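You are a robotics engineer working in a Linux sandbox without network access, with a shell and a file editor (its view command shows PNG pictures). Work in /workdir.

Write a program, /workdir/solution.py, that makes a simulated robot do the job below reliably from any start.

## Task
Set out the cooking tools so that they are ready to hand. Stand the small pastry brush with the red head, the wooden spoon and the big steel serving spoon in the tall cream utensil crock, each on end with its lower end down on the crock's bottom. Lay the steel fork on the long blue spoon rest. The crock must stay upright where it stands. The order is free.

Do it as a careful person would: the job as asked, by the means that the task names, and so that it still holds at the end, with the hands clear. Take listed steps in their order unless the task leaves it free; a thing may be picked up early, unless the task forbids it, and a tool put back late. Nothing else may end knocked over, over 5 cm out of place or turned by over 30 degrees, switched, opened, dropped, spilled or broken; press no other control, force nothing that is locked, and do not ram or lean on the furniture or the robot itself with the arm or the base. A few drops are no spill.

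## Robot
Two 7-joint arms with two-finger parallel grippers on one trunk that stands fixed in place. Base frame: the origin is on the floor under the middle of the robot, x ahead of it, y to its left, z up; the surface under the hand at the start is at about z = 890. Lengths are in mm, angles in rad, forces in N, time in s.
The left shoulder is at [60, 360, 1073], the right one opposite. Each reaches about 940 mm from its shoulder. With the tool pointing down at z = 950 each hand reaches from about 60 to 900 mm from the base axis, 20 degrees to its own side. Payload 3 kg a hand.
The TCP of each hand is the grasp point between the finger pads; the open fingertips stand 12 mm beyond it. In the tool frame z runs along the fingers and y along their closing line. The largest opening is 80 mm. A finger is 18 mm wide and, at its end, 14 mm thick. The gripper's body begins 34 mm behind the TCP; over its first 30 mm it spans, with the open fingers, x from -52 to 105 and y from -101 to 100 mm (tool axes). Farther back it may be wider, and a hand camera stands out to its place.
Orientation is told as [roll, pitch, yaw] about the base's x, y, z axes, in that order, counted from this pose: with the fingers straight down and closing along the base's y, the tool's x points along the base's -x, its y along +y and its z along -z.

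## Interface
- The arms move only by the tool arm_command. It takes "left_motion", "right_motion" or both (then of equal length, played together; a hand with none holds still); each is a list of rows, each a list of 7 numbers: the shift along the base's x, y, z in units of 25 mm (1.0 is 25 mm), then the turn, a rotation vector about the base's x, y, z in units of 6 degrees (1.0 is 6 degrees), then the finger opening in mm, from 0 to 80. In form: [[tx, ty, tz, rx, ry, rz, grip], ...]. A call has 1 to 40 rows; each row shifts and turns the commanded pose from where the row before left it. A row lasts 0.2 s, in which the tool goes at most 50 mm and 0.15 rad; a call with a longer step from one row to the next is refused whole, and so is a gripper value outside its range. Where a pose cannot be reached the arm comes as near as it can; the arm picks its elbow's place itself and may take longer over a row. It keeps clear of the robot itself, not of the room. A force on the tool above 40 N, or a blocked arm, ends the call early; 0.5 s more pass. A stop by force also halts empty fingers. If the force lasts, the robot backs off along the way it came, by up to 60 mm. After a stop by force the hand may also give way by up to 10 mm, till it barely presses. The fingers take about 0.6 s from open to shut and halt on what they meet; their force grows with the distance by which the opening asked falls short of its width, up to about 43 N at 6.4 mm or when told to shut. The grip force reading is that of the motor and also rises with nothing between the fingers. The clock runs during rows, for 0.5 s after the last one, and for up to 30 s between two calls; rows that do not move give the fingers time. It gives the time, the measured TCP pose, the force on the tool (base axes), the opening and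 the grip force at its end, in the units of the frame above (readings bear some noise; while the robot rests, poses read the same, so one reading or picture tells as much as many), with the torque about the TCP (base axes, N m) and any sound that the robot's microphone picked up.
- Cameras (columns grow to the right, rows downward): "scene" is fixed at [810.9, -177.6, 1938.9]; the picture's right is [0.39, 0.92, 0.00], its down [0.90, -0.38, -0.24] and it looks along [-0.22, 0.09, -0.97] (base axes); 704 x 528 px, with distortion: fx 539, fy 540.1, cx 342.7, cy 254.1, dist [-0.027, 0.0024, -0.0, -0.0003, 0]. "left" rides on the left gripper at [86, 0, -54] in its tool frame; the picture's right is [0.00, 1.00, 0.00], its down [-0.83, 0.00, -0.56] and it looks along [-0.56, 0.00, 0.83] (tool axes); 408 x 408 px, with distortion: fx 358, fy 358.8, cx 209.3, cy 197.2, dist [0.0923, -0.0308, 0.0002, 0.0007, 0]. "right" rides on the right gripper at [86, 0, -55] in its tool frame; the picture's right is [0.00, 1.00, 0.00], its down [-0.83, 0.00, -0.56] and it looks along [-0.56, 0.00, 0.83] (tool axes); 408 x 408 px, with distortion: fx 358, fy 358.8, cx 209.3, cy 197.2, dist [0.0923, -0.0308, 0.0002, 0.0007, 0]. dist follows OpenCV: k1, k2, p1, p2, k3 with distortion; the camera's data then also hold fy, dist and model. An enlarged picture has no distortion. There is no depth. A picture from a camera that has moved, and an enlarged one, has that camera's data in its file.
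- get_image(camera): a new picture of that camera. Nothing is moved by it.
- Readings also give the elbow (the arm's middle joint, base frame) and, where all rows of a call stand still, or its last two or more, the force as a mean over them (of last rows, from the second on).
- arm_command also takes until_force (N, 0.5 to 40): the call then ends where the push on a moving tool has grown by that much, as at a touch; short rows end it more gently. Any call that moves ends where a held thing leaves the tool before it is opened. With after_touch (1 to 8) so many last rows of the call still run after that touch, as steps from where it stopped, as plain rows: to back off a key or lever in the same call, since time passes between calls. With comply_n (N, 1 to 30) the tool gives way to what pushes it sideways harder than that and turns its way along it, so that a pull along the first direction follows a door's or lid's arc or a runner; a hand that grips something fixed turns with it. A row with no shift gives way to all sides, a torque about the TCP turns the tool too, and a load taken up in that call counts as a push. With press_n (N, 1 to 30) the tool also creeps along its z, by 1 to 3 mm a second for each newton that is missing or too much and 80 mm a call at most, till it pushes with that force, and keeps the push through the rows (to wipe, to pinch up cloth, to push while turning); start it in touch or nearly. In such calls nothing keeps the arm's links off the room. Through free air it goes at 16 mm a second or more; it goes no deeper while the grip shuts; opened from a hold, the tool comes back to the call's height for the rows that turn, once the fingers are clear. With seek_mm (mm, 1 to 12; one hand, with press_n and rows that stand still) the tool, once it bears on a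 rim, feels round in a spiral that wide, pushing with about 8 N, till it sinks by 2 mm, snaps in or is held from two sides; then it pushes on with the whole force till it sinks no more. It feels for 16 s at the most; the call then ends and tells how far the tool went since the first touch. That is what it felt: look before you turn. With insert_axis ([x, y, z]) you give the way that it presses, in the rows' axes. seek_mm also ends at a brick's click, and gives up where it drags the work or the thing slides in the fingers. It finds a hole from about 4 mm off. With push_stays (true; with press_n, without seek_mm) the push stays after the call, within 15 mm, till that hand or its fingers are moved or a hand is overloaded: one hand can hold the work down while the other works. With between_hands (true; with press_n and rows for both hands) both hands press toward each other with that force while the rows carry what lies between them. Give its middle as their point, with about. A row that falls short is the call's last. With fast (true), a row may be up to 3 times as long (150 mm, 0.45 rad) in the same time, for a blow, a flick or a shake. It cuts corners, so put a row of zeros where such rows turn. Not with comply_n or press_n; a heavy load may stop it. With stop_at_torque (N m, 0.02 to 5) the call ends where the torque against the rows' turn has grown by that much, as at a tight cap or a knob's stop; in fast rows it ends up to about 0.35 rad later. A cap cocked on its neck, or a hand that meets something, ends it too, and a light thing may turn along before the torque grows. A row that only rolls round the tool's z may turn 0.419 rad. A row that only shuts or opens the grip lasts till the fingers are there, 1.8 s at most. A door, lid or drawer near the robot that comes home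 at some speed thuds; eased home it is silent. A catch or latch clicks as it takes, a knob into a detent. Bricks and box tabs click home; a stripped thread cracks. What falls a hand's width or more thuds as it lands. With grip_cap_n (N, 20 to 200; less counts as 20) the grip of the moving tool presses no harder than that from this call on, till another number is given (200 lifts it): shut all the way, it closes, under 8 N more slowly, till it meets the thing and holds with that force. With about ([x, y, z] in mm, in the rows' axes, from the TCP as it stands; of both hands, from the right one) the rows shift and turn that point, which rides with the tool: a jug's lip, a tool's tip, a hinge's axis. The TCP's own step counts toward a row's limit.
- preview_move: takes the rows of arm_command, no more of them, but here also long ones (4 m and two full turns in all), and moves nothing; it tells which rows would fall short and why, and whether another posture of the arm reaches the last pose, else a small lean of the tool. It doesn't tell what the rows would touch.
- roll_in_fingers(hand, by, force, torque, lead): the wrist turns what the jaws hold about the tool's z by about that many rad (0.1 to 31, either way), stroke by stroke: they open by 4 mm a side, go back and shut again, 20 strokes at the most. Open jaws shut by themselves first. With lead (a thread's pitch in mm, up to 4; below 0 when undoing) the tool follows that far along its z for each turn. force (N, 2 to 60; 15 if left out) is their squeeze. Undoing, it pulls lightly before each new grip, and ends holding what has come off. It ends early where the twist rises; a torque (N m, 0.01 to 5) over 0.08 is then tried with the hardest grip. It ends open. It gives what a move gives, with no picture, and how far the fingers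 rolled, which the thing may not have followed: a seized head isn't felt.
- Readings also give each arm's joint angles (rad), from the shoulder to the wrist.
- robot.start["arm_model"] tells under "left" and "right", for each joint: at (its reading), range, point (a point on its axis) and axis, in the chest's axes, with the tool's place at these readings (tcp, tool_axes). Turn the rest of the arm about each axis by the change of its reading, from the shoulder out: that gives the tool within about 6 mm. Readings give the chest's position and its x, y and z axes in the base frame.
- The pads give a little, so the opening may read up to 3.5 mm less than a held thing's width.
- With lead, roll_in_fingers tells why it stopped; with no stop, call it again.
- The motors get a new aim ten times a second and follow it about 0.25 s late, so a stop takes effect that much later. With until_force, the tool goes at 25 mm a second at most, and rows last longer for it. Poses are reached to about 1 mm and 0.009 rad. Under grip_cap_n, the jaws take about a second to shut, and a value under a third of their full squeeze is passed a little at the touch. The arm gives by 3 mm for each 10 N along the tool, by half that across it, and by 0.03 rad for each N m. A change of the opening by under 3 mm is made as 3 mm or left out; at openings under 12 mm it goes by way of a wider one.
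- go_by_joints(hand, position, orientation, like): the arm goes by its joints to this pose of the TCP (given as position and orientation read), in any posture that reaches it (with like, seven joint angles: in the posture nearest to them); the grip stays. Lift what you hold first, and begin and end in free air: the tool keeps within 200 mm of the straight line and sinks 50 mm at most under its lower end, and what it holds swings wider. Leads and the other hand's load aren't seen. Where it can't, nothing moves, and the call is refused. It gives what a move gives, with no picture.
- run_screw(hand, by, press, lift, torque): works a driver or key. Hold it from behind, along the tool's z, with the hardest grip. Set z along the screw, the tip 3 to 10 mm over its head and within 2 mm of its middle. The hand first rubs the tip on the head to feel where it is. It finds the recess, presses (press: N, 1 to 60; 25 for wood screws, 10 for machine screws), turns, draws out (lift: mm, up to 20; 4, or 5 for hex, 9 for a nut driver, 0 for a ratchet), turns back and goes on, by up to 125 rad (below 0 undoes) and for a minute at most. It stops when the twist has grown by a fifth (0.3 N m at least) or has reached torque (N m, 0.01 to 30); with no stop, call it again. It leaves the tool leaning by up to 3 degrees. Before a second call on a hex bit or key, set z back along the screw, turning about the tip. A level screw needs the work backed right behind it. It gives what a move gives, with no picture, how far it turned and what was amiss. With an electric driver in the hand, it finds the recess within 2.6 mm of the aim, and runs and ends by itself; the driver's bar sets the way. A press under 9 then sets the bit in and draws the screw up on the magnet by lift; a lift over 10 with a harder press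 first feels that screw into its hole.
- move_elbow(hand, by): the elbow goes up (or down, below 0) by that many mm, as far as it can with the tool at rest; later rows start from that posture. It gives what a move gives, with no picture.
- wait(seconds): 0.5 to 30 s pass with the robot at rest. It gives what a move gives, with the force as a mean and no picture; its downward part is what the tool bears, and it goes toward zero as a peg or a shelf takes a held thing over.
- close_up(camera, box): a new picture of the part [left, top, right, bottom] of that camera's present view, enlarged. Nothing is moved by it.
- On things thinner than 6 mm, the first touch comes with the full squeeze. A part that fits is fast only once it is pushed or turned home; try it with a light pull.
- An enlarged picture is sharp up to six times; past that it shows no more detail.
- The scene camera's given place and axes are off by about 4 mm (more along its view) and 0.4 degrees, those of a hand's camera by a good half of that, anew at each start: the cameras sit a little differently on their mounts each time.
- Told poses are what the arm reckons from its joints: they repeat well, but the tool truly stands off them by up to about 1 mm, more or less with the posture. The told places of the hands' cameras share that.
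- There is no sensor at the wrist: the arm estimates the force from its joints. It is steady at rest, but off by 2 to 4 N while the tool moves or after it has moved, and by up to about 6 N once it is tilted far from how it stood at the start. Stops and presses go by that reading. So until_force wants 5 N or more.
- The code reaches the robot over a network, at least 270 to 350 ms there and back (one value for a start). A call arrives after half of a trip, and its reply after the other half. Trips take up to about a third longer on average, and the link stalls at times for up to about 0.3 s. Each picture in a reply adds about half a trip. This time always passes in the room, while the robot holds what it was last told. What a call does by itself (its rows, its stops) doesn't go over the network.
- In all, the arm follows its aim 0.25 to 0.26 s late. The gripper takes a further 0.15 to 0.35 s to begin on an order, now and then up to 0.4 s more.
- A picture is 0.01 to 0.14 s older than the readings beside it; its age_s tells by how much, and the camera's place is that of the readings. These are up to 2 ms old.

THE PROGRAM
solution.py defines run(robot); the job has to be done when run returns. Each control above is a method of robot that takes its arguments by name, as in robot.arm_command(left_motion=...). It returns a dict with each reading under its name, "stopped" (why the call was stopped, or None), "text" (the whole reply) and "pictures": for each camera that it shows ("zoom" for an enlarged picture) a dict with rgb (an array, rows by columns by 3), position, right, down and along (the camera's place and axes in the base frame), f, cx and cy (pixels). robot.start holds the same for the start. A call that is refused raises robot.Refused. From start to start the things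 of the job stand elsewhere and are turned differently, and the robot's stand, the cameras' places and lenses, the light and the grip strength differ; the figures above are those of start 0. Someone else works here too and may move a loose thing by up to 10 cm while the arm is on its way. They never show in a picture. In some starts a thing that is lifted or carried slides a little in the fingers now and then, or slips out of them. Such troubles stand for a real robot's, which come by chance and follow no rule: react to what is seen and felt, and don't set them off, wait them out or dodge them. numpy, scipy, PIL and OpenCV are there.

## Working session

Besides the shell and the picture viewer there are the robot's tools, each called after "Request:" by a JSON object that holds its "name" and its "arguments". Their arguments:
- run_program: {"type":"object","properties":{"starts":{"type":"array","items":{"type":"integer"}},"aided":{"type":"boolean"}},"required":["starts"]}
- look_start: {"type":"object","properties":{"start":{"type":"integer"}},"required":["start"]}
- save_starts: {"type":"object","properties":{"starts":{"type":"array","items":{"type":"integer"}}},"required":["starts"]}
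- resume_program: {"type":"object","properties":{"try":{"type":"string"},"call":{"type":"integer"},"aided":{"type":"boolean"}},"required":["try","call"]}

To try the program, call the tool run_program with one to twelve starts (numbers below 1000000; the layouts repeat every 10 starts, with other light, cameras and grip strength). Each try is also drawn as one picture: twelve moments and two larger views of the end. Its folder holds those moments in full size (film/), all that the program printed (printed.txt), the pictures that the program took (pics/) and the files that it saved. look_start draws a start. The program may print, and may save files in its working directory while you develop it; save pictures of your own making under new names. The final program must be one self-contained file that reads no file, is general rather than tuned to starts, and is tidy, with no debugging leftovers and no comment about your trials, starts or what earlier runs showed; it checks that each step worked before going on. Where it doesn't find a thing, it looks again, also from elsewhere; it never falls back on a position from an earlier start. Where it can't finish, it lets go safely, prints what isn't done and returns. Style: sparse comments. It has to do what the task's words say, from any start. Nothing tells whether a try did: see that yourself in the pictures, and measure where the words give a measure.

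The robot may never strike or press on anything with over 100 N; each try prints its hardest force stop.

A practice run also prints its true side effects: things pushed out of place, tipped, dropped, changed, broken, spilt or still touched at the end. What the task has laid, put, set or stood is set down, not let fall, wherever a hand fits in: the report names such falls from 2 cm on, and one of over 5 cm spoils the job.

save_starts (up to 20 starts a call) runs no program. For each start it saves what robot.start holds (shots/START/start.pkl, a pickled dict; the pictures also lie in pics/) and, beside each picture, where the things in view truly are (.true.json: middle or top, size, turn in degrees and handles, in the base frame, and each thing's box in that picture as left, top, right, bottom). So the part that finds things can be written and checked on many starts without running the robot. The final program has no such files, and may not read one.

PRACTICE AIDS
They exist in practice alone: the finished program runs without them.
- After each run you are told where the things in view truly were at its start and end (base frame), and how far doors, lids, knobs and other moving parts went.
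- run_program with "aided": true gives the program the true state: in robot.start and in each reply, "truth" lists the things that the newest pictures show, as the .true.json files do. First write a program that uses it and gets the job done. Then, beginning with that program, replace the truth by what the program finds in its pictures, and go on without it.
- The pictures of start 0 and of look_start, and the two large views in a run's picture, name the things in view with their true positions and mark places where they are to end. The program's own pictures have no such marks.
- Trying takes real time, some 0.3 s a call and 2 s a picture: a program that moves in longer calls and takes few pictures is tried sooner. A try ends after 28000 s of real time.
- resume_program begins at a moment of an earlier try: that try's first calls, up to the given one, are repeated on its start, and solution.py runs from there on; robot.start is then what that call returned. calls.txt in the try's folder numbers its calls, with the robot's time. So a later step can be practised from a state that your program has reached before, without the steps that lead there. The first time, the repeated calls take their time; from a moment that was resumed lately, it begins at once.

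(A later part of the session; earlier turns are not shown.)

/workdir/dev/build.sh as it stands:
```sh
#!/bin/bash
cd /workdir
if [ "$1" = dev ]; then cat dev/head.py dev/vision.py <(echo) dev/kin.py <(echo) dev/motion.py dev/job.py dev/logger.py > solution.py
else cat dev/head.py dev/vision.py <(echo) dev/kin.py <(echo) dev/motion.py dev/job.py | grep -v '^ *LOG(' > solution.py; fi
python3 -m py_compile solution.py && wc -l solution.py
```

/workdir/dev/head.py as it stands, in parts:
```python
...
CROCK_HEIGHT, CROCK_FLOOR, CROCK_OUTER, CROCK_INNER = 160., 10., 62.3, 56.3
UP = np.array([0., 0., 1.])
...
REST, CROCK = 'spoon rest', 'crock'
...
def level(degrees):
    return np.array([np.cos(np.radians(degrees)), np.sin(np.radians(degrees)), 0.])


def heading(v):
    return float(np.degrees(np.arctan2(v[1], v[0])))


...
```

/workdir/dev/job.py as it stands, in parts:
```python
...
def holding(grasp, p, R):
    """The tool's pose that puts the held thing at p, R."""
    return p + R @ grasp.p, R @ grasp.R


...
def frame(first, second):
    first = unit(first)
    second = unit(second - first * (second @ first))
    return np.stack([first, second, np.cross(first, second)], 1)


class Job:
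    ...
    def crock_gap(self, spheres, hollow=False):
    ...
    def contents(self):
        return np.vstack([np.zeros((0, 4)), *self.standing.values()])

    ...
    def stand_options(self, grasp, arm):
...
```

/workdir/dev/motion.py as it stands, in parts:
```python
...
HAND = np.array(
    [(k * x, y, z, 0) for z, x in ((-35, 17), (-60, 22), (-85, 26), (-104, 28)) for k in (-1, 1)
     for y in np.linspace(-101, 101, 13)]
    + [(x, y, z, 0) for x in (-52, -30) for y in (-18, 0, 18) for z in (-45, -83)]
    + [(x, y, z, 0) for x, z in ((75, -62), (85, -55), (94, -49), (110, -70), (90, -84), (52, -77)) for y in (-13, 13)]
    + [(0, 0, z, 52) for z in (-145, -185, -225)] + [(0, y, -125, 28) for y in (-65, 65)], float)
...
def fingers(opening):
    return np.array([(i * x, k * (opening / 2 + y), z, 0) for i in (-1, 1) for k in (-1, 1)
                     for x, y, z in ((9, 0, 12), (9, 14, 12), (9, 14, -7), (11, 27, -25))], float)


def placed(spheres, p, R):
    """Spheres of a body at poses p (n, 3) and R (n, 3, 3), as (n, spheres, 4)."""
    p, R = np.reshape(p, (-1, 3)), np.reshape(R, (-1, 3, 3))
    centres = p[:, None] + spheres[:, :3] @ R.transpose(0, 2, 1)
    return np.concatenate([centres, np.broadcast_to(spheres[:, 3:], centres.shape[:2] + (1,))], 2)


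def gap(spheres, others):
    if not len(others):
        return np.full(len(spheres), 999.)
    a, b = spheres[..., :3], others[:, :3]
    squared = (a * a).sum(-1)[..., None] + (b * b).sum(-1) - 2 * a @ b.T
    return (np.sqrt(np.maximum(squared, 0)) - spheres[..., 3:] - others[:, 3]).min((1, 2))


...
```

```bash
cd /workdir && cat dev/job.py dev/logger.py dev/t2.py
```

```text
# Where each thing may be gripped: (distance from the handle's end, that of the end which goes down, cost).
GRIPS = {BRUSH: [(186, 0, 0), (18, 208, 1)], WOODEN: [(183, 0, 0)], SERVING: [(172, 0, 0)],
         FORK: [(104, 0, 0), (104, 196, .2), (88, 0, .5), (88, 196, .6)]}
SURE = {CROCK: .42, REST: .5, BRUSH: .45, WOODEN: .6, SERVING: .55, FORK: .55}
AREA = np.array([260., -480.]), np.array([1000., 660.])


def grasp_of(name, s, end, tilt, cost):
    """The tool's pose in the thing's frame: camera toward that end, fingers leaning toward it by tilt."""
    shape = SHAPES[name]
    point, foot = shape.spine(s), shape.spine(end)
    R = turn(UP, 0 if end < s else 180) @ turn([0, 1, 0], tilt) @ DOWNWARD
    lowest = 12 * R[2, 2] * -1 + 9 * abs(R[2, 0])
    p = point - 2.5 * R[:, 2]
    p[2] = max(p[2], lowest + 1)
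    load = body(name)
    load[:, :3] = (load[:, :3] - p) @ R
    return SimpleNamespace(name=name, s=s, end=end, tilt=tilt, p=p, R=R, point=point, foot=foot, load=load,
                           lowest=lowest, width=2 * shape.half_width(s), cost=cost)


def holding(grasp, p, R):
    """The tool's pose that puts the held thing at p, R."""
    return p + R @ grasp.p, R @ grasp.R


def raised(pose, by):
    return pose[0] + UP * by, pose[1]


def frame(first, second):
    first = unit(first)
    second = unit(second - first * (second @ first))
    return np.stack([first, second, np.cross(first, second)], 1)


class Job:
    def __init__(self, robot):
        self.robot = robot
        readings = dict(robot.start)
        self.arms = [Arm(robot, side, readings) for side in ('left', 'right')]
        self.counter = COUNTER
        self.things, self.standing, self.done = {}, {}, set()
        self.scene_error = np.zeros(3)

    # Looking

    def scene_tiles(self, low, high):
        camera = dict(self.robot.start['pictures']['scene'])
        x, y, z = np.meshgrid(np.arange(low[0], high[0] + 1, 20), np.arange(low[1], high[1] + 1, 20), [self.counter])
        points = np.stack([x, y, z], -1).reshape(-1, 3)
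        full = np.array(camera['rgb'].shape[1::-1])
        uv = project(camera, points)
        uv = uv[((uv > 0) & (uv < full)).all(1)]
        if not len(uv):
            return []
        size = full / max(1, np.linalg.norm(camera['position'] - points.mean(0)) / camera['f'] / .85)
        first, last = uv.min(0), uv.max(0)
        count = np.ceil((last - first - 8) / (size - 8)).astype(int)
        starts = [np.linspace(a, b - s, n) if n > 1 else [(a + b - s) / 2] for a, b, s, n in zip(first, last, size, count)]
        tiles = []
        for corner in product(*starts):
            corner = np.clip(corner, 0, full - size)
            if ((uv > corner) & (uv < corner + size)).all(1).sum() > 8:
                box = [int(v) for v in (*corner, *(corner + size))]
                tile = dict(self.robot.close_up(camera='scene', box=box)['pictures']['zoom'])
                tile['position'] = tile['position'] - self.scene_error
                tiles.append(tile)
        return tiles

    def best(self, view, name, low, high):
        for thing in view.find(name, self.counter, low, high):
            if thing.score < SURE[name]:
                return None
            spine = SHAPES[name].patches[0][1] @ turn(UP, thing.yaw).T + thing.p
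            taken = [self.spheres(other) for other in self.things if other not in (name, CROCK, REST)]
            if name in (CROCK, REST) or not any(np.median(gap(np.c_[spine, np.zeros(len(spine))][:, None], t)) < 2 for t in taken):
                return thing

    def survey(self, names):
        for arm in self.arms:
            self.travel(arm, arm.rest_posture)
        low, high = AREA
        view = View(self.scene_tiles(low, high), low - 60, high + 130, self.counter + 8)
        for name in names:
            self.things.pop(name, None)
        for name in names:
            thing = self.best(view, name, low, high)
            if thing:
                self.things[name] = thing

    def sight(self, arm, name, reach=130):
        """Find a thing near its known place with the hand's camera."""
        p = self.things[name].p
        height = self.counter + (CROCK_HEIGHT if name == CROCK else 8)
        view = View([arm.picture()], p - reach - 130, p + reach + 130, height)
        thing = self.best(view, name, p - reach, p + reach)
        LOG('sight', name, thing and (thing.p - p, thing.yaw, thing.score, thing.share))
        return thing

    def viewpoint(self, arm, name, R, seed):
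        """A posture from which the hand's camera sees the thing, with the tool turned much like R."""
        target = self.things[name].p + UP * (CROCK_HEIGHT if name == CROCK else 8)
        outward = turn(UP, 90) @ unit((target - arm.shoulder) * [1, 1, 0])
        options = []
        for lean, aside, distance in product((0, 15, 30, -15), (0, 65, -65), (290, 340)):
            Rv = turn(outward, -lean) @ R
            p = target - Rv @ (CAMERA_AT + CAMERA_ALONG * distance + [0, aside, 0])
            cost = abs(lean) / 30 + (distance - 290) / 60 + (.6 if (aside == 0) == (arm.load is not None) else 0)
            options.append((cost + 4 * max(0, .65 + (Rv @ CAMERA_ALONG)[2]), p, Rv))
        cost, p, Rv = map(np.array, zip(*options))
        q, ok = arm.chain.solve(p, Rv, seed)
        ok &= self.room(arm, q) > 15
        if not ok.any():
            raise Setback(f'no place to look at the {name} from')
        return q[np.where(ok, cost + .5 * np.linalg.norm(q - seed, axis=1), np.inf).argmin()]

    # Keeping clear

    def spheres(self, name):
        thing = self.things[name]
        return placed(body(name), thing.p, turn(UP, thing.yaw))[0]

    def crock_gap(self, spheres, hollow=False):
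        if CROCK not in self.things:
            return np.full(len(spheres), 999.)
        d = spheres[..., :3] - self.things[CROCK].p
        r = np.hypot(d[..., 0], d[..., 1])
        sideways = np.maximum(r - CROCK_OUTER, CROCK_INNER - 3 - r) if hollow else r - CROCK_OUTER
        upward = d[..., 2] - CROCK_HEIGHT
        outside = np.hypot(np.maximum(sideways, 0), np.maximum(upward, 0)) + np.minimum(np.maximum(sideways, upward), 0)
        return (outside - spheres[..., 3]).min(1)

    def contents(self):
        return np.vstack([np.zeros((0, 4)), *self.standing.values()])

    def room(self, arm, q):
        """How far the travelling arm and its load stay from the crock, the clutter and the robot."""
        p, R = arm.chain.forward(q)[:2]
        other = self.arms[arm is self.arms[0]]
        links, tool = arm.links(q), placed(np.vstack([HAND, fingers(80 if arm.load is None else 20)]), p, R)
        gaps = [(tool[..., 2] - tool[..., 3]).min(1) - self.counter - 50]
        if arm.load is not None:
            load = placed(arm.load, p, R)
            apart = np.linalg.norm(load[:, :, None, :3] - links[:, None, :6, :3], axis=3).min((1, 2)) - 75
            gaps += [load[..., 2].min(1) - self.counter - 25, apart]
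            tool = np.concatenate([tool, load], 1)
        whole = np.concatenate([tool, links[:, 3:]], 1)
        parked = np.vstack([other.links(other.joints())[0], placed(HAND[::4] + [0, 0, 0, 25], *other.pose())[0]])
        gaps += [self.crock_gap(whole), gap(whole, self.contents()), gap(whole, parked), 1050 - whole[..., 0].max(1),
                 np.hypot(tool[..., 0] - arm.shoulder[0], tool[..., 1] - arm.shoulder[1]).min(1) - 110, tool[..., 0].min(1) - 120]
        return np.min(gaps, 0)

    def route(self, arm, start, goal):
        ends = self.room(arm, np.array([start, goal]))

        def free(a, b):
            k = np.linspace(0, 1, int(np.abs(b - a).max() / .06) + 2)[:, None]
            q = a + (b - a) * k
            away = np.linalg.norm(q[:, None] - [start, goal], axis=2)
            return (self.room(arm, q) >= np.minimum(35, (ends - 4 + 40 * away).min(1))).all()
        if free(start, goal):
            return [goal]
        between = start + (goal - start) * np.linspace(0, 1, 5)[:, None]
        p, R = arm.chain.forward(between)[:2]
        for up, back in sorted(product((0, 70, 150, 250), (0, 70, 150, -80)), key=lambda v: v[0] + abs(v[1]))[1:]:
            q, ok = arm.chain.solve(p + UP * up - back * unit((p - arm.shoulder) * [1, 1, 0]), R, between, 40)
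            nodes, paths = [start, *q[ok], goal], {0: []}
            for j in range(1, len(nodes)):
                i = next((i for i in paths if free(nodes[i], nodes[j])), None)
                if i is not None:
                    paths[j] = paths[i] + [nodes[j]]
            if len(nodes) - 1 in paths:
                return paths[len(nodes) - 1]
        raise Setback(f'no free way for the {arm.side} arm')

    def travel(self, arm, goal):
        at = arm.joints()
        if np.abs(goal - at).max() < .03:
            return
        ahead = self.route(arm, at, goal)
        while ahead:
            p = arm.chain.forward(at + (ahead[0] - at) * np.linspace(0, 1, 11)[:, None])[0]
            bulge = np.linalg.norm(p - np.linspace(p[0], p[-1], 11), axis=1).max()
            if bulge > 130 or min(p[0, 2], p[-1, 2]) - p[:, 2].min() > 30:
                ahead.insert(0, (at + ahead[0]) / 2)
                continue
            at = ahead.pop(0)
            arm.swing(at)
            self.check_hold(arm)

    def check_hold(self, arm):
        if arm.load is not None and arm.width() < 1.5:
            arm.load = None
            raise Setback('it slipped out of the fingers')

    def low_gap(self, pose, opening, ignore):
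        """Room around a hand that is down at the counter, the thing it works on left out."""
        hand, tips = placed(HAND, *pose), placed(fingers(opening), *pose)
        both = np.concatenate([hand, tips], 1)
        others = np.vstack([np.zeros((0, 4))] + [self.spheres(n) for n in self.things if n not in (CROCK, *ignore)])
        return min(self.crock_gap(both)[0] - 4, gap(both, self.contents())[0] - 8, gap(tips, others)[0] + 5,
                   3 * ((hand[..., 2] - hand[..., 3]).min() - self.counter - 22))

    # Planning

    def feasible(self, arm, options):
        """Of options that each hold poses and a cost, those the arm can go through, with their postures."""
        if not options:
            return []
        q, good, postures = None, np.ones(len(options), bool), []
        for i in range(len(options[0].poses)):
            q, ok = arm.chain.solve([o.poses[i][0] for o in options], [o.poses[i][1] for o in options], q, 30 if i else 70)
            good &= ok & (self.crock_gap(arm.links(q)) > 10) & (gap(arm.links(q), self.contents()) > 10)
            postures.append(q)
        postures = np.stack(postures, 1)
        slack = np.minimum(postures - arm.chain.low, arm.chain.high - postures)
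        strain = (np.clip(.45 - slack, 0, None).sum(2) * 4 + np.clip(1 - postures[..., 3], 0, None) * 2
                  + np.abs(postures[..., 2]) * .5).max(1)
        kept = [SimpleNamespace(**{**vars(o), 'cost': o.cost + s}, arm=arm, postures=q)
                for o, q, s, g in zip(options, postures, strain, good) if g]
        return sorted(kept, key=lambda o: o.cost)

    def pick_options(self, grasp):
        thing = self.things[grasp.name]
        pose = holding(grasp, thing.p, turn(UP, thing.yaw))
        room = min(self.low_gap(raised(pose, h), grasp.width + 22, [grasp.name]) for h in (0, 45, 90))
        if room < 6:
            return []
        return [SimpleNamespace(grasp=grasp, poses=[pose, raised(pose, 90)], cost=grasp.cost + max(0, 18 - room) / 12)]

    def lay_options(self, grasp):
        rest, options = self.things[REST], []
        for reverse, skew, roll in product((0, 180), (0, -7, 7), (0, -10, 10, -20, 20)):
            R = turn(UP, rest.yaw + reverse + skew) @ turn([1, 0, 0], roll) @ turn([0, 1, 0], -3 if reverse else 3)
            pose = holding(grasp, rest.p + UP * (REST_HEIGHT + 10) - R @ (UP * 10), R)
            room = min(self.low_gap(raised(pose, h), 20, [FORK, REST]) for h in (0, 35, 70))
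            if room >= 6:
                cost = reverse / 60 + abs(skew) / 7 + abs(roll) / 14 + max(0, 18 - room) / 12
                options.append(SimpleNamespace(grasp=grasp, poses=[pose, raised(pose, 70)], cost=cost))
        return options

    def stand_options(self, grasp, arm):
        crock = self.things[CROCK].p
        floor = crock + UP * CROCK_FLOOR
        own = frame(grasp.point - grasp.foot, UP)
        reach = np.linalg.norm(grasp.point - grasp.foot)
        lean = np.clip(np.degrees(np.arccos(min(1, (CROCK_HEIGHT - CROCK_FLOOR + 17) / reach))), 10, 22)
        facing, options = heading(crock - arm.shoulder), []
        order = len(self.standing)
        for azimuth in (-30, -15, 0, 15, 30):
            ahead, aside = level(azimuth), level(azimuth + 90)
            side = (0, 25, -25)[order]

            def pose_at(foot, tilt):
                R = frame(UP * np.cos(np.radians(tilt)) + ahead * np.sin(np.radians(tilt)), -ahead) @ own.T
                return holding(grasp, foot - R @ grasp.foot, R)
            foot = floor - 30 * ahead + side * aside
            poses = [pose_at(foot, lean), pose_at(foot + UP * 15, lean - 2),
                     pose_at(floor + UP * 175 - 5 * ahead + side * aside, 10)]
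            hand = placed(np.vstack([HAND, fingers(grasp.width + 14)]), *zip(*poses))
            room = min(self.crock_gap(hand, hollow=True).min(), gap(hand, self.contents()).min() + 30)
            if room >= 4:
                cost = abs(azimuth) / 30 + abs(azimuth - facing) / 60 + max(0, 12 - room) / 6
                options.append(SimpleNamespace(grasp=grasp, poses=poses, ahead=ahead, cost=cost, room=room, foot=foot))
        return options

    def put_options(self, grasp, arm):
        return self.lay_options(grasp) if grasp.name == FORK else self.stand_options(grasp, arm)

    def plan(self, name, present=None):
        tilts = ((0, 0), (15, .1), (28, .3), (-12, .6)) if name == FORK else ((30, 0), (20, .4), (10, .9), (0, 1.5))
        grasps = [grasp_of(name, s, end, tilt, a + b) for (s, end, a), (tilt, b) in product(GRIPS[name], tilts)]
        plans = []
        for arm in self.arms:
            picks = self.feasible(arm, [o for grasp in grasps for o in self.pick_options(grasp)])
            puts = self.feasible(arm, [o for pick in picks for o in self.put_options(pick.grasp, arm)])
            for pick in picks:
                put = next((o for o in puts if o.grasp is pick.grasp), None)
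                if put:
                    way = np.linalg.norm(pick.postures[-1] - put.postures[-1])
                    plans.append((pick.cost + put.cost + .15 * way - (arm is present), pick, put))
        return [p[1:] for p in sorted(plans, key=lambda p: p[0])]

    # Working

    def pick_up(self, pick):
        arm, grasp, name = pick.arm, pick.grasp, pick.grasp.name
        pose = pick.poses[0]
        self.travel(arm, pick.postures[1])
        arm.opening = grasp.width + 22
        arm.glide(raised(pose, 30), step=20)
        to_counter = grasp.p[2] < grasp.lowest + 3
        arm.glide(raised(pose, -4 if to_counter else 0), step=5, touch=6)
        above = arm.pose()[0][2] - pose[0][2]
        LOG('above', above)
        if above > 4:
            arm.shift(UP * 90)
            raise Setback('the fingers met something')
        if to_counter:
            arm.shift(UP * 1.5)
        arm.grip(0)
        LOG('width', arm.width(), grasp.width)
        if not max(1.5, grasp.width - 6) < arm.width() < grasp.width + 5:
            arm.grip(grasp.width + 30)
            arm.shift(UP * 90)
            raise Setback('the fingers missed')
        arm.load = grasp.load
        del self.things[name]
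        arm.picture()
        arm.glide(raised(pose, 20), raised(pose, 90), step=15)
        self.check_hold(arm)

    def lay(self, arm, grasp, put):
        self.travel(arm, self.viewpoint(arm, REST, put.poses[0][1], put.postures[-1]))
        self.things[REST] = self.sight(arm, REST) or self.things[REST]
        put = self.feasible(arm, self.lay_options(grasp))[0]
        self.travel(arm, put.postures[-1])
        arm.glide(raised(put.poses[0], 20), step=15)
        arm.glide(raised(put.poses[0], -12), step=4, touch=5)
        LOG('laid', arm.pose()[0][2] - put.poses[0][0][2])
        arm.shift(UP * 1)
        arm.load = None
        arm.grip(15)
        arm.glide(raised(arm.aim, 12), put.poses[-1], step=12)
        arm.grip(80)

    def stand(self, arm, grasp, put):
        R = put.poses[-1][1]
        pitch = np.degrees(np.arcsin(-(R @ CAMERA_ALONG)[2]))
        self.travel(arm, self.viewpoint(arm, CROCK, turn(np.cross(UP, put.ahead), 45 - pitch) @ R, put.postures[-1]))
        self.things[CROCK] = self.sight(arm, CROCK) or self.things[CROCK]
        put = self.feasible(arm, self.stand_options(grasp, arm))[0]
        LOG('put', put.room, put.foot, put.ahead, put.postures)
        self.travel(arm, put.postures[-1])
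        arm.glide(put.poses[1], raised(put.poses[0], -5), step=5, touch=5)
        LOG('stood', arm.pose()[0][2] - put.poses[0][0][2])
        arm.shift(UP * 1)
        self.robot.get_image(camera='scene')
        arm.load = None
        arm.grip(grasp.width + 16)
        arm.glide((arm.aim[0] - put.ahead * 25 + UP * 5, arm.aim[1]), (arm.aim[0] - put.ahead * 110 + UP * 60, arm.aim[1]), step=12)
        arm.grip(80)
        rim = self.things[CROCK].p + UP * CROCK_HEIGHT + put.ahead * 45
        R = frame(rim - put.foot, -put.ahead) @ frame(grasp.point - grasp.foot, UP).T
        self.standing[grasp.name] = placed(body(grasp.name), put.foot - R @ grasp.foot, R)[0]
        self.travel(arm, self.viewpoint(arm, CROCK, turn(np.cross(UP, put.ahead), 55 - pitch) @ put.poses[-1][1], put.postures[-1]))
        arm.picture()
        p = self.things[CROCK].p
        self.travel(arm, arm.rest_posture)
        self.scene_tiles(p - 120, p + 120)

    def move(self, name):
        pick, put = self.plan(name)[0]
        arm = pick.arm
        LOG('plan', name, arm.side, pick.grasp.s, pick.grasp.end, pick.grasp.tilt, pick.cost, put.cost, pick.postures[0])
        other = self.arms[arm is self.arms[0]]
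        self.travel(other, other.rest_posture)
        self.travel(arm, self.viewpoint(arm, name, pick.poses[0][1], pick.postures[1]))
        thing = self.sight(arm, name)
        if not thing:
            raise Setback('it is not where it was')
        self.things[name] = thing
        pick = self.feasible(arm, self.pick_options(pick.grasp))
        if not pick:
            raise Setback('it has moved')
        self.pick_up(pick[0])
        (self.lay if name == FORK else self.stand)(arm, pick[0].grasp, put)


REST_HEIGHT = 8


def run(robot):
    job = Job(robot)
    job.survey(list(SHAPES))
    for name in (FORK, BRUSH, WOODEN, SERVING):
        for attempt in range(3):
            try:
                job.move(name)
                break
            except Setback as setback:
                print(f'{name}: {setback}')
                for arm in job.arms:
                    arm.load = None
                    arm.grip(80)
                job.survey([name])
                if name not in job.things:
                    break
    for arm in job.arms:
        job.travel(arm, arm.rest_posture)
    robot.get_image(camera='scene')

import pickle as _pickle, time as _time
_log = open('log.txt', 'w')
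def _fmt(a):
    if isinstance(a, (tuple, list)): return '(' + ' '.join(_fmt(x) for x in a) + ')'
    if isinstance(a, np.ndarray): return np.array2string(a, precision=2 if np.abs(a).max(initial=0) < 7 else 1, suppress_small=True, max_line_width=300).replace('\n', '')
    if isinstance(a, (float, np.floating)): return f'{a:.2f}'
    return str(a)
def LOG(*a):
    _log.write('## ' + ' '.join(_fmt(x) for x in a) + '\n'); _log.flush()
_NAMES = (BRUSH, WOODEN, SERVING, FORK, REST, 'utensil crock', 'crock')
class _Spy:
    def __init__(s, robot):
        s._r, s.start, s.Refused, s.n, s.state, s.known, s.pics = robot, robot.start, robot.Refused, 0, dict(robot.start), {}, []
    def __getattr__(s, name):
        def call(**k):
            s.n += 1
            try: r = getattr(s._r, name)(**k)
            except s.Refused as e:
                _log.write(f'{s.n} {name} REFUSED {e}\n'); raise
            s.state.update(r); line = f'{s.n} {name}'
            h = k.get('hand') or ('left' if 'left_motion' in k else 'right' if 'right_motion' in k else None)
            if h and name != 'preview_move':
                line += f" {h[0]} t={r['clock']} p={r[h+'_position']} w={r[h+'_grip_width']} F={r[h+'_wrist_force']}"
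                if 'like' in k: line += f" dq={np.abs(np.array(k['like'])-r[h+'_joint angles']).max():.2f}"
                extra = [l for l in r['text'].split('\n') if not l.startswith(('left_', 'right_', 'chest', 'clock', 'left joints', 'right joints', 'stops so'))]
                if extra or r['stopped']: line += ' !! ' + ' | '.join(extra)[:170]
            elif name == 'preview_move': line += ' ' + r['text'][:150]
            else: line += ' ' + str(k.get('camera', ''))
            for t in r.get('truth', []):
                if t['name'] not in _NAMES: continue
                c = np.array(t.get('centre') or t['top']); key = (*c, t['yaw'])
                old = s.known.get(t['name']); s.known[t['name']] = key
                inhand = False
                for hh in ('left', 'right'):
                    p = np.array(s.state[hh + '_position']); R = Rot.from_euler('xyz', s.state[hh + '_orientation']).as_matrix() @ DOWNWARD
                    if 'handles' in t and 1 < s.state[hh + '_grip_width'] < 45 and s.state[hh + '_gripper_force'] > 10 and np.linalg.norm(c - p) < 130 and hh == h:
                        line += f"\n      held {t['name']} c={_fmt((c-p)@R)} h={_fmt((t['handles'][0]-p)@R)} foot={t['foot_top_z'][0]}"; inhand = True
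                if not inhand and old is not None and np.abs(np.subtract(old, key)).max() > 1.5:
                    line += f"\n      moved {t['name']} c={c.tolist()} yaw={t['yaw']} tilt={t.get('tilt')} z={t.get('foot_top_z')} h={t.get('handles')}"
            for cam, pic in r.get('pictures', {}).items():
                s.pics.append(dict(call=s.n, cam=cam, asked=k.get('camera'), pic={a: b for a, b in pic.items() if a != 'rgb'}, truth=r.get('truth'),
                                   state={a: b for a, b in s.state.items() if a.startswith(('left_', 'right_'))}))
                _pickle.dump(s.pics, open('pics.pkl', 'wb'))
            _log.write(line + '\n'); _log.flush()
            return r
        return call
_run = run
def run(robot):
    t = _time.time()
    _run(_Spy(robot))
    LOG('real time', _time.time() - t, 'cpu', _time.process_time())
import pickle,time,json,sys
exec(''.join(open(f'dev/{f}.py').read() for f in ('head','vision','kin','motion','job')))
LOG=lambda *a:None
CR={0:(770,40),1:(884,-9),2:(877,-15),3:(807,45),4:(808,18),5:(770,90),6:(720,-10),7:(837,-53),8:(825,-43),9:(790,95)}
def make(s):
    st=pickle.load(open(f'shots/{s}/start.pkl','rb')); job=Job(SimpleNamespace(start=st))
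    for a in job.arms:
        a.readings[a.side+'_joint angles']=a.rest_posture; p,R=a.chain.forward(a.rest_posture)[:2]
        a.readings[a.side+'_position']=p[0]; a.readings[a.side+'_orientation']=Rot.from_matrix(R[0]@DOWNWARD).as_euler('xyz')
    for t in json.load(open(f'shots/{s}/pics/000_scene.true.json'))['things']:
        if t['name'] in OUTLINES: job.things[t['name']]=SimpleNamespace(name=t['name'],p=np.array([*t['centre'][:2],890.]),yaw=t['yaw'])
    job.things[CROCK]=SimpleNamespace(name=CROCK,p=np.array([*CR[s%10],890.]),yaw=0)
    return job
if __name__=='__main__':
  for s in range(10):
    job=make(s); o=f'{s}'; t0=time.time()
    for n in (FORK,BRUSH,WOODEN,SERVING):
        pl=job.plan(n)
        if not pl: o+=f' | {n} NONE'; continue
        a,b=pl[0]; o+=f' | {n[:4]} n={len(pl):2d} {a.arm.side[0]} s{a.grasp.s} e{a.grasp.end} t{a.grasp.tilt} {a.cost:.1f} {b.cost:.1f}'+(f' az{heading(b.ahead):.0f} r{b.room:.0f}' if n!=FORK else '')
    print(o,f'{time.time()-t0:.1f}s')
```

```bash
cd /workdir && python3 - <<'E'
s=open('dev/job.py').read()
a=s.index("    def stand_options"); b=s.index("    def put_options")
s=s[:a]+'''    def stand_options(self, grasp, arm):
        crock = self.things[CROCK].p
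        floor = crock + UP * CROCK_FLOOR
        own = frame(grasp.point - grasp.foot, UP)
        facing, options = heading(crock - arm.shoulder), []
        side = (0, 24, -24)[len(self.standing)]
        for azimuth, lean in product((-30, -15, 0, 15, 30), (22, 16, 10, 5)):
            ahead, aside = level(azimuth), level(azimuth + 90)

            def pose_at(foot, tilt):
                R = frame(UP * np.cos(np.radians(tilt)) + ahead * np.sin(np.radians(tilt)), -ahead) @ own.T
                return holding(grasp, foot - R @ grasp.foot, R)
            foot = floor - 30 * ahead + side * aside
            poses = [pose_at(foot, lean), pose_at(foot + UP * 15, lean * .9),
                     pose_at(floor + UP * 172 - (25 - lean) * ahead + side * aside, lean * .3)]
            hand = placed(np.vstack([HAND, fingers(grasp.width + 14)]), *zip(*poses))
            room = min(self.crock_gap(hand, hollow=True).min(), gap(hand, self.contents()).min() + 30)
            if room >= 4:
                cost = abs(azimuth) / 30 + abs(azimuth - facing) / 60 + max(0, 12 - room) / 6 + (22 - lean) / 12
                options.append(SimpleNamespace(grasp=grasp, poses=poses, ahead=ahead, cost=cost, room=room, foot=foot, lean=lean))
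        return options

'''+s[b:]
open('dev/job.py','w').write(s)
s=open('dev/t2.py').read()
s=s.replace("r{b.room:.0f}'","r{b.room:.0f} l{b.lean}'")
open('dev/t2.py','w').write(s)
E
python3 dev/t2.py
```

```text
0 | fork n=16 r s104 e196 t0 0.2 0.1 | past n= 6 l s186 e0 t30 0.0 0.4 az0 r13 l22 | wood n= 6 r s183 e0 t30 0.0 0.5 az0 r14 l22 | serv n= 2 l s172 e0 t30 0.0 0.9 az0 r20 l16 1.9s
1 | fork n=32 l s104 e0 t0 0.0 0.0 | past n= 9 l s18 e208 t20 1.4 1.5 az-15 r19 l16 | wood n= 6 r s183 e0 t20 0.4 1.2 az15 r21 l16 | serv n= 4 l s172 e0 t20 0.4 1.8 az-15 r19 l16 1.9s
2 | fork n=30 r s104 e196 t15 0.3 0.0 | past n= 9 l s186 e0 t20 0.4 1.3 az-15 r21 l16 | wood n= 6 r s183 e0 t30 0.0 1.4 az15 r28 l16 | serv n= 4 r s172 e0 t20 0.4 1.3 az15 r19 l16 1.8s
3 | fork n=17 r s104 e196 t0 0.2 0.0 | past n= 6 l s18 e208 t30 1.0 0.4 az0 r16 l22 | wood n= 6 l s183 e0 t30 0.0 0.4 az0 r14 l22 | serv n= 2 l s172 e0 t30 0.0 0.9 az0 r20 l16 1.6s
4 | fork n=20 r s104 e0 t0 0.0 0.1 | past n=11 r s186 e0 t30 0.1 0.5 az0 r13 l22 | wood n= 6 l s183 e0 t30 0.1 0.4 az0 r14 l22 | serv n= 2 l s172 e0 t30 1.3 0.9 az0 r20 l16 1.9s
5 | fork n=10 r s104 e196 t15 0.3 1.2 | past n= 9 r s186 e0 t30 0.1 0.6 az0 r13 l22 | wood n= 6 l s183 e0 t30 1.0 0.4 az0 r14 l22 | serv n= 2 l s172 e0 t30 0.0 0.9 az0 r20 l16 1.8s
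6 | fork n=16 r s104 e0 t0 0.0 0.7 | past n= 8 l s18 e208 t30 1.0 0.5 az0 r16 l22 | wood n= 5 r s183 e0 t20 0.4 1.0 az0 r21 l16 | serv n= 4 l s172 e0 t30 0.0 1.0 az0 r20 l16 1.7s
7 | fork n=14 r s104 e0 t15 0.1 0.0 | past n=12 r s186 e0 t30 0.0 0.4 az0 r13 l22 | wood n= 6 r s183 e0 t30 0.0 0.4 az0 r14 l22 | serv n= 2 l s172 e0 t30 0.4 1.8 az-15 r20 l16 1.7s
8 | fork n=16 r s104 e0 t0 0.0 0.0 | past n=11 l s186 e0 t30 0.0 1.1 az-15 r13 l22 | wood n= 5 r s183 e0 t30 0.0 0.4 az0 r14 l22 | serv n= 2 l s172 e0 t30 0.0 1.4 az-15 r20 l16 1.7s
9 | fork n= 2 r s104 e196 t28 0.5 2.9 | past n= 3 l s18 e208 t30 1.0 0.4 az0 r16 l22 | wood n= 4 r s183 e0 t30 0.0 1.1 az15 r14 l22 | serv n= 4 l s172 e0 t30 0.0 0.9 az0 r20 l16 1.7s
```

```bash
cd /workdir && dev/build.sh dev
```

```text
895 solution.py
```

Request:
{"name": "run_program", "arguments": {"starts": [0], "aided": true}}

```text
start 0: the program ran to its end; ended at 239 s after 126 calls; force stops 0; side effects: none; picture: runs/006_start0/film.png
truly, at the start (base frame, mm): pastry brush middle [568.0, 36.0, 896.0], turned -179.0 degrees; crock top [770.0, 40.0, 900.0], turned -90.0 degrees; wooden spoon middle [624.0, -176.0, 898.0], turned 93.0 degrees; serving spoon middle [499.0, 346.0, 901.0], turned 90.0 degrees; fork middle [465.0, -124.0, 901.0], turned -140.0 degrees; spoon rest middle [821.0, -148.0, 904.0], turned -123.0 degrees; courgette slice middle [775.0, 275.0, 902.0], turned -90.0 degrees; courgette slice middle [776.0, 344.0, 906.0], turned -90.0 degrees; courgette slice middle [782.0, 263.0, 906.0], turned -90.0 degrees; courgette slice middle [772.0, 358.0, 905.0], turned -90.0 degrees; courgette slice middle [768.0, 371.0, 905.0], turned -90.0 degrees; courgette slice middle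 [789.0, 250.0, 906.0], turned -90.0 degrees; courgette slice middle [765.0, 385.0, 902.0], turned -90.0 degrees; courgette slice middle [795.0, 237.0, 906.0], turned -90.0 degrees; plastic board middle [800.0, 290.0, 895.0], turned -88.0 degrees; courgette slice middle [841.0, 307.0, 906.0], turned -89.0 degrees
truly, at the end (base frame, mm): pastry brush middle [778.0, 38.0, 989.0], turned 1.0 degrees; crock top [770.0, 40.0, 900.0], turned -90.0 degrees; wooden spoon middle [796.0, 64.0, 1022.0], turned 1.0 degrees; serving spoon middle [790.0, 11.0, 1016.0], turned -5.0 degrees; fork middle [814.0, -155.0, 912.0], turned -125.0 degrees; spoon rest middle [821.0, -148.0, 904.0], turned -123.0 degrees
truly, parts that move: crockery cupboard door turns from 0 (shut) to 100 (open) degrees: 0 at the start, 0 to 0 on the way, 0 at the end; kitchen scale tare button slides from 0 (shut) to 2 (open) mm: -0 at the start, -0 to -0 on the way, -0 at the end
fork: the fingers missed
```

View /workdir/runs/006_start0/film.png

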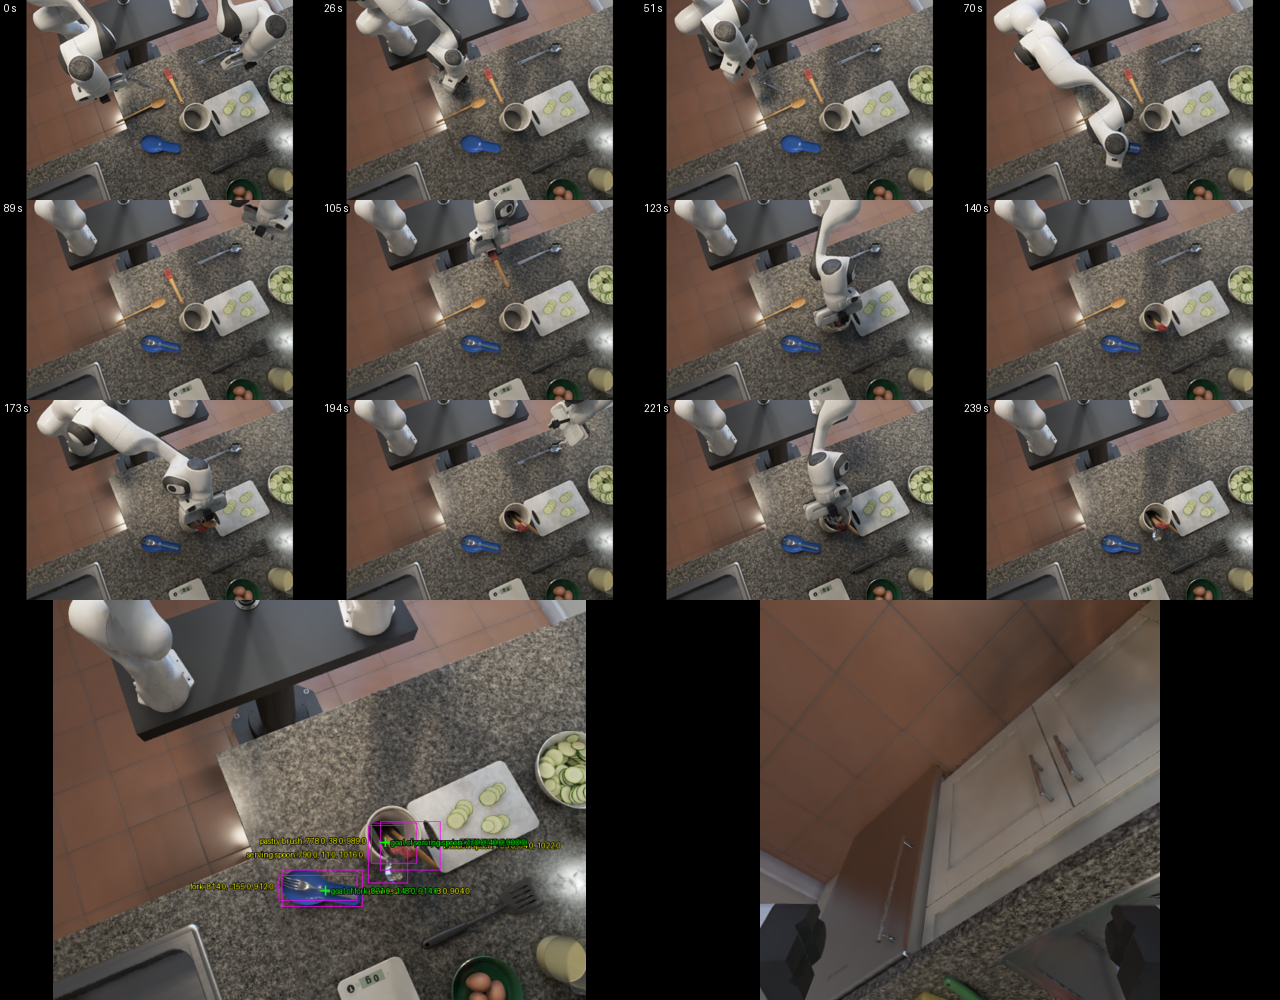

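```bash
cd /workdir/runs/006_start0 && cut -c1-230 log.txt | grep -v 'close_up' | grep -v 'go_by_joints.*dq=0.0[0-9]$' | head -150; ls pics | grep png | tr '\n' ' '
```

```text
## plan fork right 104 196 0 0.20 0.00 [ 0.52  0.02 -0.    2.55 -0.    0.57 -0.18]
13 get_image right
## sight fork ([ 5.3 10.7  0. ] -139.80 0.69 1.00)
15 arm_command r t=23.7 p=[461.0, -125.4, 933.2] w=26.4 F=[-2.3, 0.9, 0.4]
      moved fork c=[467.0, -187.0, 901.0] yaw=-139.0 tilt=0 z=[890.0, 912.0] h=[[488.0, -169.0, 897.0]]
16 arm_command r t=26.2 p=[461.4, -124.7, 902.2] w=26.4 F=[-0.1, 0.7, 0.4] !! stopped in row 7 (right hand): the force on the tool changed by as much as was asked; the commanded pose now lies on the row's line, as far along as the
## above -0.80
17 arm_command r t=27.2 p=[461.1, -125.4, 903.5] w=26.4 F=[-0.2, 0.8, -0.9]
18 arm_command r t=29.1 p=[461.0, -125.3, 903.5] w=0.0 F=[-0.3, 0.9, -0.9]
## width 0.00 4.60
19 arm_command r t=31.1 p=[461.0, -125.3, 903.5] w=35.0 F=[-0.2, 0.9, -0.9]
20 arm_command r t=33.0 p=[460.6, -125.5, 994.2] w=35.0 F=[-0.8, 1.3, -0.9]
21 arm_command l t=34.4 p=[340.2, 650.0, 1223.4] w=80.0 F=[1.0, -0.2, 0.1]
22 arm_command r t=36.7 p=[460.7, -125.4, 993.9] w=80.0 F=[-0.8, 1.3, -1.0]
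## plan fork right 104 196 0 0.36 0.00 [ 0.38 -0.04  0.    2.63 -0.    0.56 -0.34]
34 get_image right
## sight fork ([ 4.4 10.8  0. ] -138.85 0.72 1.00)
36 arm_command r t=55.5 p=[462.9, -187.8, 932.9] w=26.7 F=[-0.1, 1.0, 1.5]
37 arm_command r t=58.0 p=[463.0, -188.1, 902.2] w=26.7 F=[-0.3, 0.0, 1.7] !! stopped in row 7 (right hand): the force on the tool changed by as much as was asked; the commanded pose now lies on the row's line, as far along as the
## above -0.80
38 arm_command r t=59.0 p=[462.8, -188.0, 903.4] w=26.7 F=[0.4, -0.1, 0.9]
39 arm_command r t=60.9 p=[462.9, -188.0, 903.5] w=5.9 F=[0.6, 0.0, 0.9]
      held fork c=[-4.31  0.22  2.5 ] h=[-31.2   0.6   6.5] foot=890.0
## width 5.90 4.60
40 get_image right
41 arm_command r t=63.6 p=[462.0, -187.6, 992.6] w=5.9 F=[0.7, -0.1, -1.8]
      held fork c=[-3.98 -0.01  2.59] h=[-30.9   0.4   6.5] foot=979.0
      held fork c=[-3.87 -0.25  2.5 ] h=[-31.2  -0.2   5.9] foot=1062.0
43 get_image right
## sight spoon rest None
      held fork c=[-4.22 -0.3   2.72] h=[-31.5  -0.5   6.1] foot=963.0
45 arm_command r t=71.5 p=[814.6, -161.1, 930.2] w=5.9 F=[-2.1, -0.8, -1.0]
      held fork c=[-3.79 -0.34  2.39] h=[-31.1  -0.5   6.8] foot=912.0
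46 arm_command r t=73.7 p=[815.2, -160.6, 914.3] w=5.9 F=[-1.4, 0.6, 0.6] !! stopped in row 6 (right hand): the force on the tool changed by as much as was asked; the commanded pose now lies on the row's line, as far along as the 
      held fork c=[-3.88  0.43  2.51] h=[-31.1   0.3   7.9] foot=899.0
      moved spoon rest c=[823.0, -149.0, 904.0] yaw=-123.0 tilt=9 z=[884.0, 925.0] h=None
## laid 3.62
47 arm_command r t=74.8 p=[814.4, -161.8, 915.0] w=5.9 F=[-1.2, -0.7, 0.1]
      held fork c=[-4.49 -0.13  2.23] h=[-30.9  -0.8   7.6] foot=900.0
48 arm_command r t=76.4 p=[814.4, -161.7, 915.2] w=14.9 F=[-1.1, -0.7, 0.6]
      moved fork c=[814.0, -156.0, 912.0] yaw=-124.0 tilt=4 z=[898.0, 926.0] h=[[830.0, -133.0, 908.0]]
49 arm_command r t=78.5 p=[813.4, -162.2, 980.8] w=14.9 F=[0.9, 1.4, -0.4]
50 arm_command r t=80.7 p=[813.3, -161.9, 981.0] w=79.7 F=[-0.9, 1.9, -1.1]
## plan pastry brush left 186 0 30 0.04 0.45 [ 0.73  0.17 -0.08  2.4  -1.13  0.34 -1.42]
55 get_image left
## sight pastry brush ([2.  9.6 0. ] -178.25 0.86 1.00)
57 arm_command l t=95.2 p=[483.4, 35.4, 936.1] w=58.0 F=[0.8, 0.3, 0.3]
58 arm_command l t=97.8 p=[483.0, 35.7, 905.2] w=58.0 F=[-0.2, -0.2, 1.0] !! stopped in row 7 (left hand): the force on the tool changed by as much as was asked; the commanded pose now lies on the row's line, as far along as the t
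## above -0.69
59 arm_command l t=98.8 p=[483.6, 35.8, 906.6] w=58.0 F=[1.2, -0.5, 0.5]
60 arm_command l t=100.7 p=[483.6, 35.9, 906.5] w=35.0 F=[1.4, -0.5, 0.5]
      held pastry brush c=[67.7  2.3 51.4] h=[100.9   2.4  71.9] foot=890.0
## width 35.00 36.04
61 get_image left
62 arm_command l t=103.5 p=[483.9, 35.8, 996.1] w=35.0 F=[-0.1, -0.6, -0.3]
      held pastry brush c=[68.2  1.3 52.1] h=[100.6   2.3  72. ] foot=979.0
      held pastry brush c=[67.8  2.  51.5] h=[101.1   3.2  71.8] foot=980.0
      held pastry brush c=[67.8  1.4 52.1] h=[101.1   2.4  72.3] foot=1083.0
65 get_image left
## sight crock None
## put 12.99 [735.7  34.4 900. ] [1. 0. 0.] [[ 0.49  0.56 -0.06  1.48 -0.48  0.54  0.78] [ 0.49  0.51 -0.06  1.51 -0.53  0.52  0.83] [ 0.53  0.34 -0.08  1.47 -0.68  0.56  0.9 ]]
      held pastry brush c=[68.3  2.3 52.3] h=[101.6   2.3  72.5] foot=1152.0
      held pastry brush c=[68.3  1.5 51.7] h=[101.6   2.3  72.4] foot=1069.0
68 arm_command l t=122.8 p=[796.2, 34.7, 1081.4] w=35.0 F=[2.0, 0.0, 1.9] !! stopped in row 39 (left hand): the force on the tool changed by as much as was asked; the commanded pose now lies on the row's line, as far along as the 
      held pastry brush c=[68.3  1.6 51.9] h=[101.1   2.7  71.7] foot=899.0
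## stood 3.93
69 arm_command l t=124.0 p=[795.1, 34.8, 1081.5] w=35.0 F=[0.8, -0.3, 0.1]
      held pastry brush c=[68.2  1.3 52.2] h=[101.    2.3  72. ] foot=900.0
70 get_image scene
71 arm_command l t=126.2 p=[795.3, 34.9, 1082.4] w=52.1 F=[0.8, -0.2, 0.3]
      moved pastry brush c=[787.0, 37.0, 993.0] yaw=-2.0 tilt=62 z=[899.0, 1088.0] h=[[769.0, 37.0, 959.0]]
72 arm_command l t=129.4 p=[686.3, 34.3, 1141.4] w=52.1 F=[0.6, 0.0, 1.0]
73 arm_command l t=131.3 p=[686.0, 34.4, 1142.2] w=80.0 F=[0.1, 0.4, 0.6]
75 get_image left
## plan wooden spoon right 183 0 30 0.02 0.99 [ 0.54  0.49 -0.04  1.83 -0.5   1.12 -0.84]
80 get_image right
## sight wooden spoon ([2.3 9.6 0. ] 93.00 0.89 1.00)
82 arm_command r t=148.4 p=[619.9, -129.5, 935.7] w=33.2 F=[-2.1, -2.1, 1.7]
83 arm_command r t=150.9 p=[620.3, -128.7, 905.1] w=33.2 F=[-1.4, -0.6, 0.6] !! stopped in row 7 (right hand): the force on the tool changed by as much as was asked; the commanded pose now lies on the row's line, as far along as t
## above -0.79
84 arm_command r t=152.0 p=[619.8, -129.1, 906.4] w=33.2 F=[-2.2, -2.4, 1.3]
85 arm_command r t=153.8 p=[619.8, -128.9, 906.3] w=9.6 F=[-2.3, -2.2, 1.5]
      held wooden spoon c=[36.7 -0.7 30.8] h=[83.3  0.2 60.2] foot=889.0
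## width 9.60 11.06
86 get_image right
87 arm_command r t=156.6 p=[618.8, -129.9, 995.1] w=9.6 F=[-2.8, -0.9, -0.1]
      held wooden spoon c=[36.4 -0.8 31.4] h=[83.7  0.  59.6] foot=976.0
      held wooden spoon c=[35.6 -0.6 30.4] h=[83.2  0.4 59.8] foot=1083.0
89 get_image right
## sight crock None
## put 9.24 [735.7  58.4 900. ] [1. 0. 0.] [[ 0.59  0.74 -0.05  1.16 -0.46  0.72  0.83] [ 0.6   0.69 -0.05  1.21 -0.52  0.69  0.88] [ 0.64  0.54 -0.08  1.16 -0.66  0.74  0.92]]
      held wooden spoon c=[36.   0.1 30.8] h=[83.6  0.1 60.2] foot=1154.0
      held wooden spoon c=[36.2 -0.1 31.4] h=[83.2 -0.1 60.4] foot=1069.0
92 arm_command r t=173.1 p=[793.6, 58.6, 1076.9] w=9.6 F=[-0.8, -1.1, -1.6] !! stopped in row 39 (right hand): the force on the tool changed by as much as was asked; the commanded pose now lies on the row's line, as far along as t
      held pastry brush c=[ 56.9 -21.6  62. ] h=[ 92.  -21.6  77.8] foot=899.0
      held wooden spoon c=[35.8 -0.6 30.3] h=[83.6  0.5 58.9] foot=898.0
## stood 2.67
93 arm_command r t=174.2 p=[793.8, 58.4, 1078.2] w=9.6 F=[-0.3, 0.5, -1.3]
      held pastry brush c=[ 58.  -21.4  62.8] h=[ 93.1 -21.4  78.5] foot=899.0
      held wooden spoon c=[36.2 -0.4 30.3] h=[84.   0.7 58.9] foot=900.0
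94 get_image scene
95 arm_command r t=176.6 p=[793.8, 58.3, 1078.1] w=26.7 F=[-0.3, 0.5, -0.9]
      moved pastry brush c=[785.0, 37.0, 993.0] yaw=-3.0 tilt=61 z=[899.0, 1086.0] h=[[767.0, 38.0, 959.0]]
      moved wooden spoon c=[796.0, 63.0, 1022.0] yaw=1.0 tilt=84 z=[889.0, 1154.0] h=[[768.0, 62.0, 973.0]]
96 arm_command r t=179.9 p=[683.7, 58.4, 1137.7] w=26.7 F=[-1.9, -0.3, 0.2]
97 arm_command r t=182.1 p=[683.9, 58.2, 1137.8] w=79.7 F=[-2.1, -0.5, -0.1]
99 get_image right
## plan serving spoon left 172 0 30 0.01 2.06 [-0.21  0.01  0.03  2.52  0.71  0.85  0.85]
104 get_image left
## sight serving spoon ([ 6.7 11.   0. ] 90.85 0.72 1.00)
106 arm_command l t=197.5 p=[500.4, 386.9, 941.6] w=30.1 F=[1.1, -0.2, 0.4]
107 arm_command l t=199.5 p=[500.6, 386.4, 912.0] w=30.1 F=[0.8, 0.1, 0.9]
## above -0.07
108 arm_command l t=201.4 p=[500.8, 386.6, 912.1] w=8.7 F=[1.2, 0.2, 0.9]
      held serving spoon c=[29.6  1.4 29.9] h=[61.6  0.9 48.5] foot=886.0
## width 8.70 7.65
109 get_image left
110 arm_command l t=204.2 p=[500.4, 386.7, 1002.0] w=8.7 F=[0.5, -0.2, -0.6]
      held serving spoon c=[29.7  1.  29.9] h=[62.6  1.5 49. ] foot=976.0
      held serving spoon c=[29.5  0.7 29.6] h=[61.7  0.7 48.9] foot=1085.0
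112 get_image left
## sight crock None
## put 8.41 [735.7  10.4 900. ] [1. 0. 0.] [[ 0.56  0.49 -0.1   1.61 -0.73  0.43  1.06] [ 0.54  0.47 -0.07  1.62 -0.77  0.45  1.08] [ 0.52  0.34 -0.02  1.47 -0.69  0.62  0.93]]
      held serving spoon c=[29.8  1.5 29.5] h=[62.   0.6 48.8] foot=1155.0
      held serving spoon c=[30.2  1.3 29.9] h=[62.3  1.3 49. ] foot=1069.0
115 arm_command l t=219.8 p=[763.2, 10.6, 1074.0] w=8.7 F=[0.6, -0.3, 0.0] !! stopped in row 37 (left hand): the force on the tool changed by as much as was asked; the commanded pose now lies on the row's line, as far along as the
      held pastry brush c=[41.2 26.6 73. ] h=[77.9 27.8 84.6] foot=899.0
      held wooden spoon c=[12.9 52.5 60.1] h=[67.2 51.7 75.3] foot=889.0
      held serving spoon c=[30.3  1.6 29.1] h=[62.7  1.7 49.1] foot=899.0
## stood 2.01
116 arm_command l t=220.9 p=[763.3, 10.6, 1074.4] w=8.7 F=[0.4, -0.3, -0.7]
      held pastry brush c=[41.5 26.6 73.2] h=[78.2 27.8 84.8] foot=899.0
      held wooden spoon c=[13.2 52.5 60.3] h=[67.6 51.7 75.5] foot=889.0
      held serving spoon c=[30.7  1.6 29.3] h=[62.4  1.7 48.6] foot=899.0
117 get_image scene
118 arm_command l t=223.1 p=[763.3, 10.5, 1074.7] w=23.9 F=[0.4, -0.3, 0.2]
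      moved pastry brush c=[778.0, 38.0, 989.0] yaw=1.0 tilt=57 z=[899.0, 1080.0] h=[[757.0, 37.0, 956.0]]
      moved serving spoon c=[790.0, 11.0, 1016.0] yaw=-5.0 tilt=65 z=[890.0, 1142.0] h=[[769.0, 13.0, 985.0]]
119 arm_command l t=226.3 p=[652.7, 10.3, 1134.8] w=23.9 F=[1.1, -0.8, 0.2]
120 arm_command l t=228.4 p=[653.1, 10.3, 1135.1] w=80.0 F=[0.9, -0.4, 0.1]
122 get_image left
126 get_image scene
## real time 380.86 cpu 14.57
000_left.png 000_right.png 000_scene.png 004_zoom.png 005_zoom.png 006_zoom.png 007_zoom.png 008_zoom.png 009_zoom.png 010_zoom.png 011_zoom.png 012_zoom.png 015_right.png 029_zoom.png 030_zoom.png 031_zoom.png 032_zoom.png 033_zoom.png 034_zoom.png 035_zoom.png 036_zoom.png 037_zoom.png 040_right.png 047_right.png 051_right.png 067_left.png 075_left.png 080_left.png 087_scene.png 093_left.png 097_zoom.png 099_right.png 106_right.png 110_right.png 116_scene.png 122_right.png 125_zoom.png 127_left.png 133_left.png 137_left.png 143_scene.png 148_left.png 152_zoom.png 153_scene.png 
```

```bash
cd /workdir && cat > dev/sheet.py <<'E'
import sys,cv2,numpy as np,glob
d=sys.argv[1]; names=sys.argv[3:]; cols=int(sys.argv[2]); ims=[]
for n in names:
    f=glob.glob(f'{d}/pics/{int(n):03d}_*.png')[0]; im=cv2.imread(f); h,w=im.shape[:2]; im=cv2.resize(im,(408,int(h*408/w)),interpolation=cv2.INTER_AREA); im=cv2.copyMakeBorder(im,0,408-im.shape[0],0,0,0)
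    cv2.putText(im,n,(4,16),0,.5,(0,255,255),1); ims.append(im)
while len(ims)%cols: ims.append(ims[0]*0)
cv2.imwrite('/tmp/sheet.png',np.vstack([np.hstack(ims[i:i+cols]) for i in range(0,len(ims),cols)]))
E
python3 dev/sheet.py runs/006_start0 4 47 51 75 80 93 97 106 110 133 137 148 152
```

```text
(no output)
```

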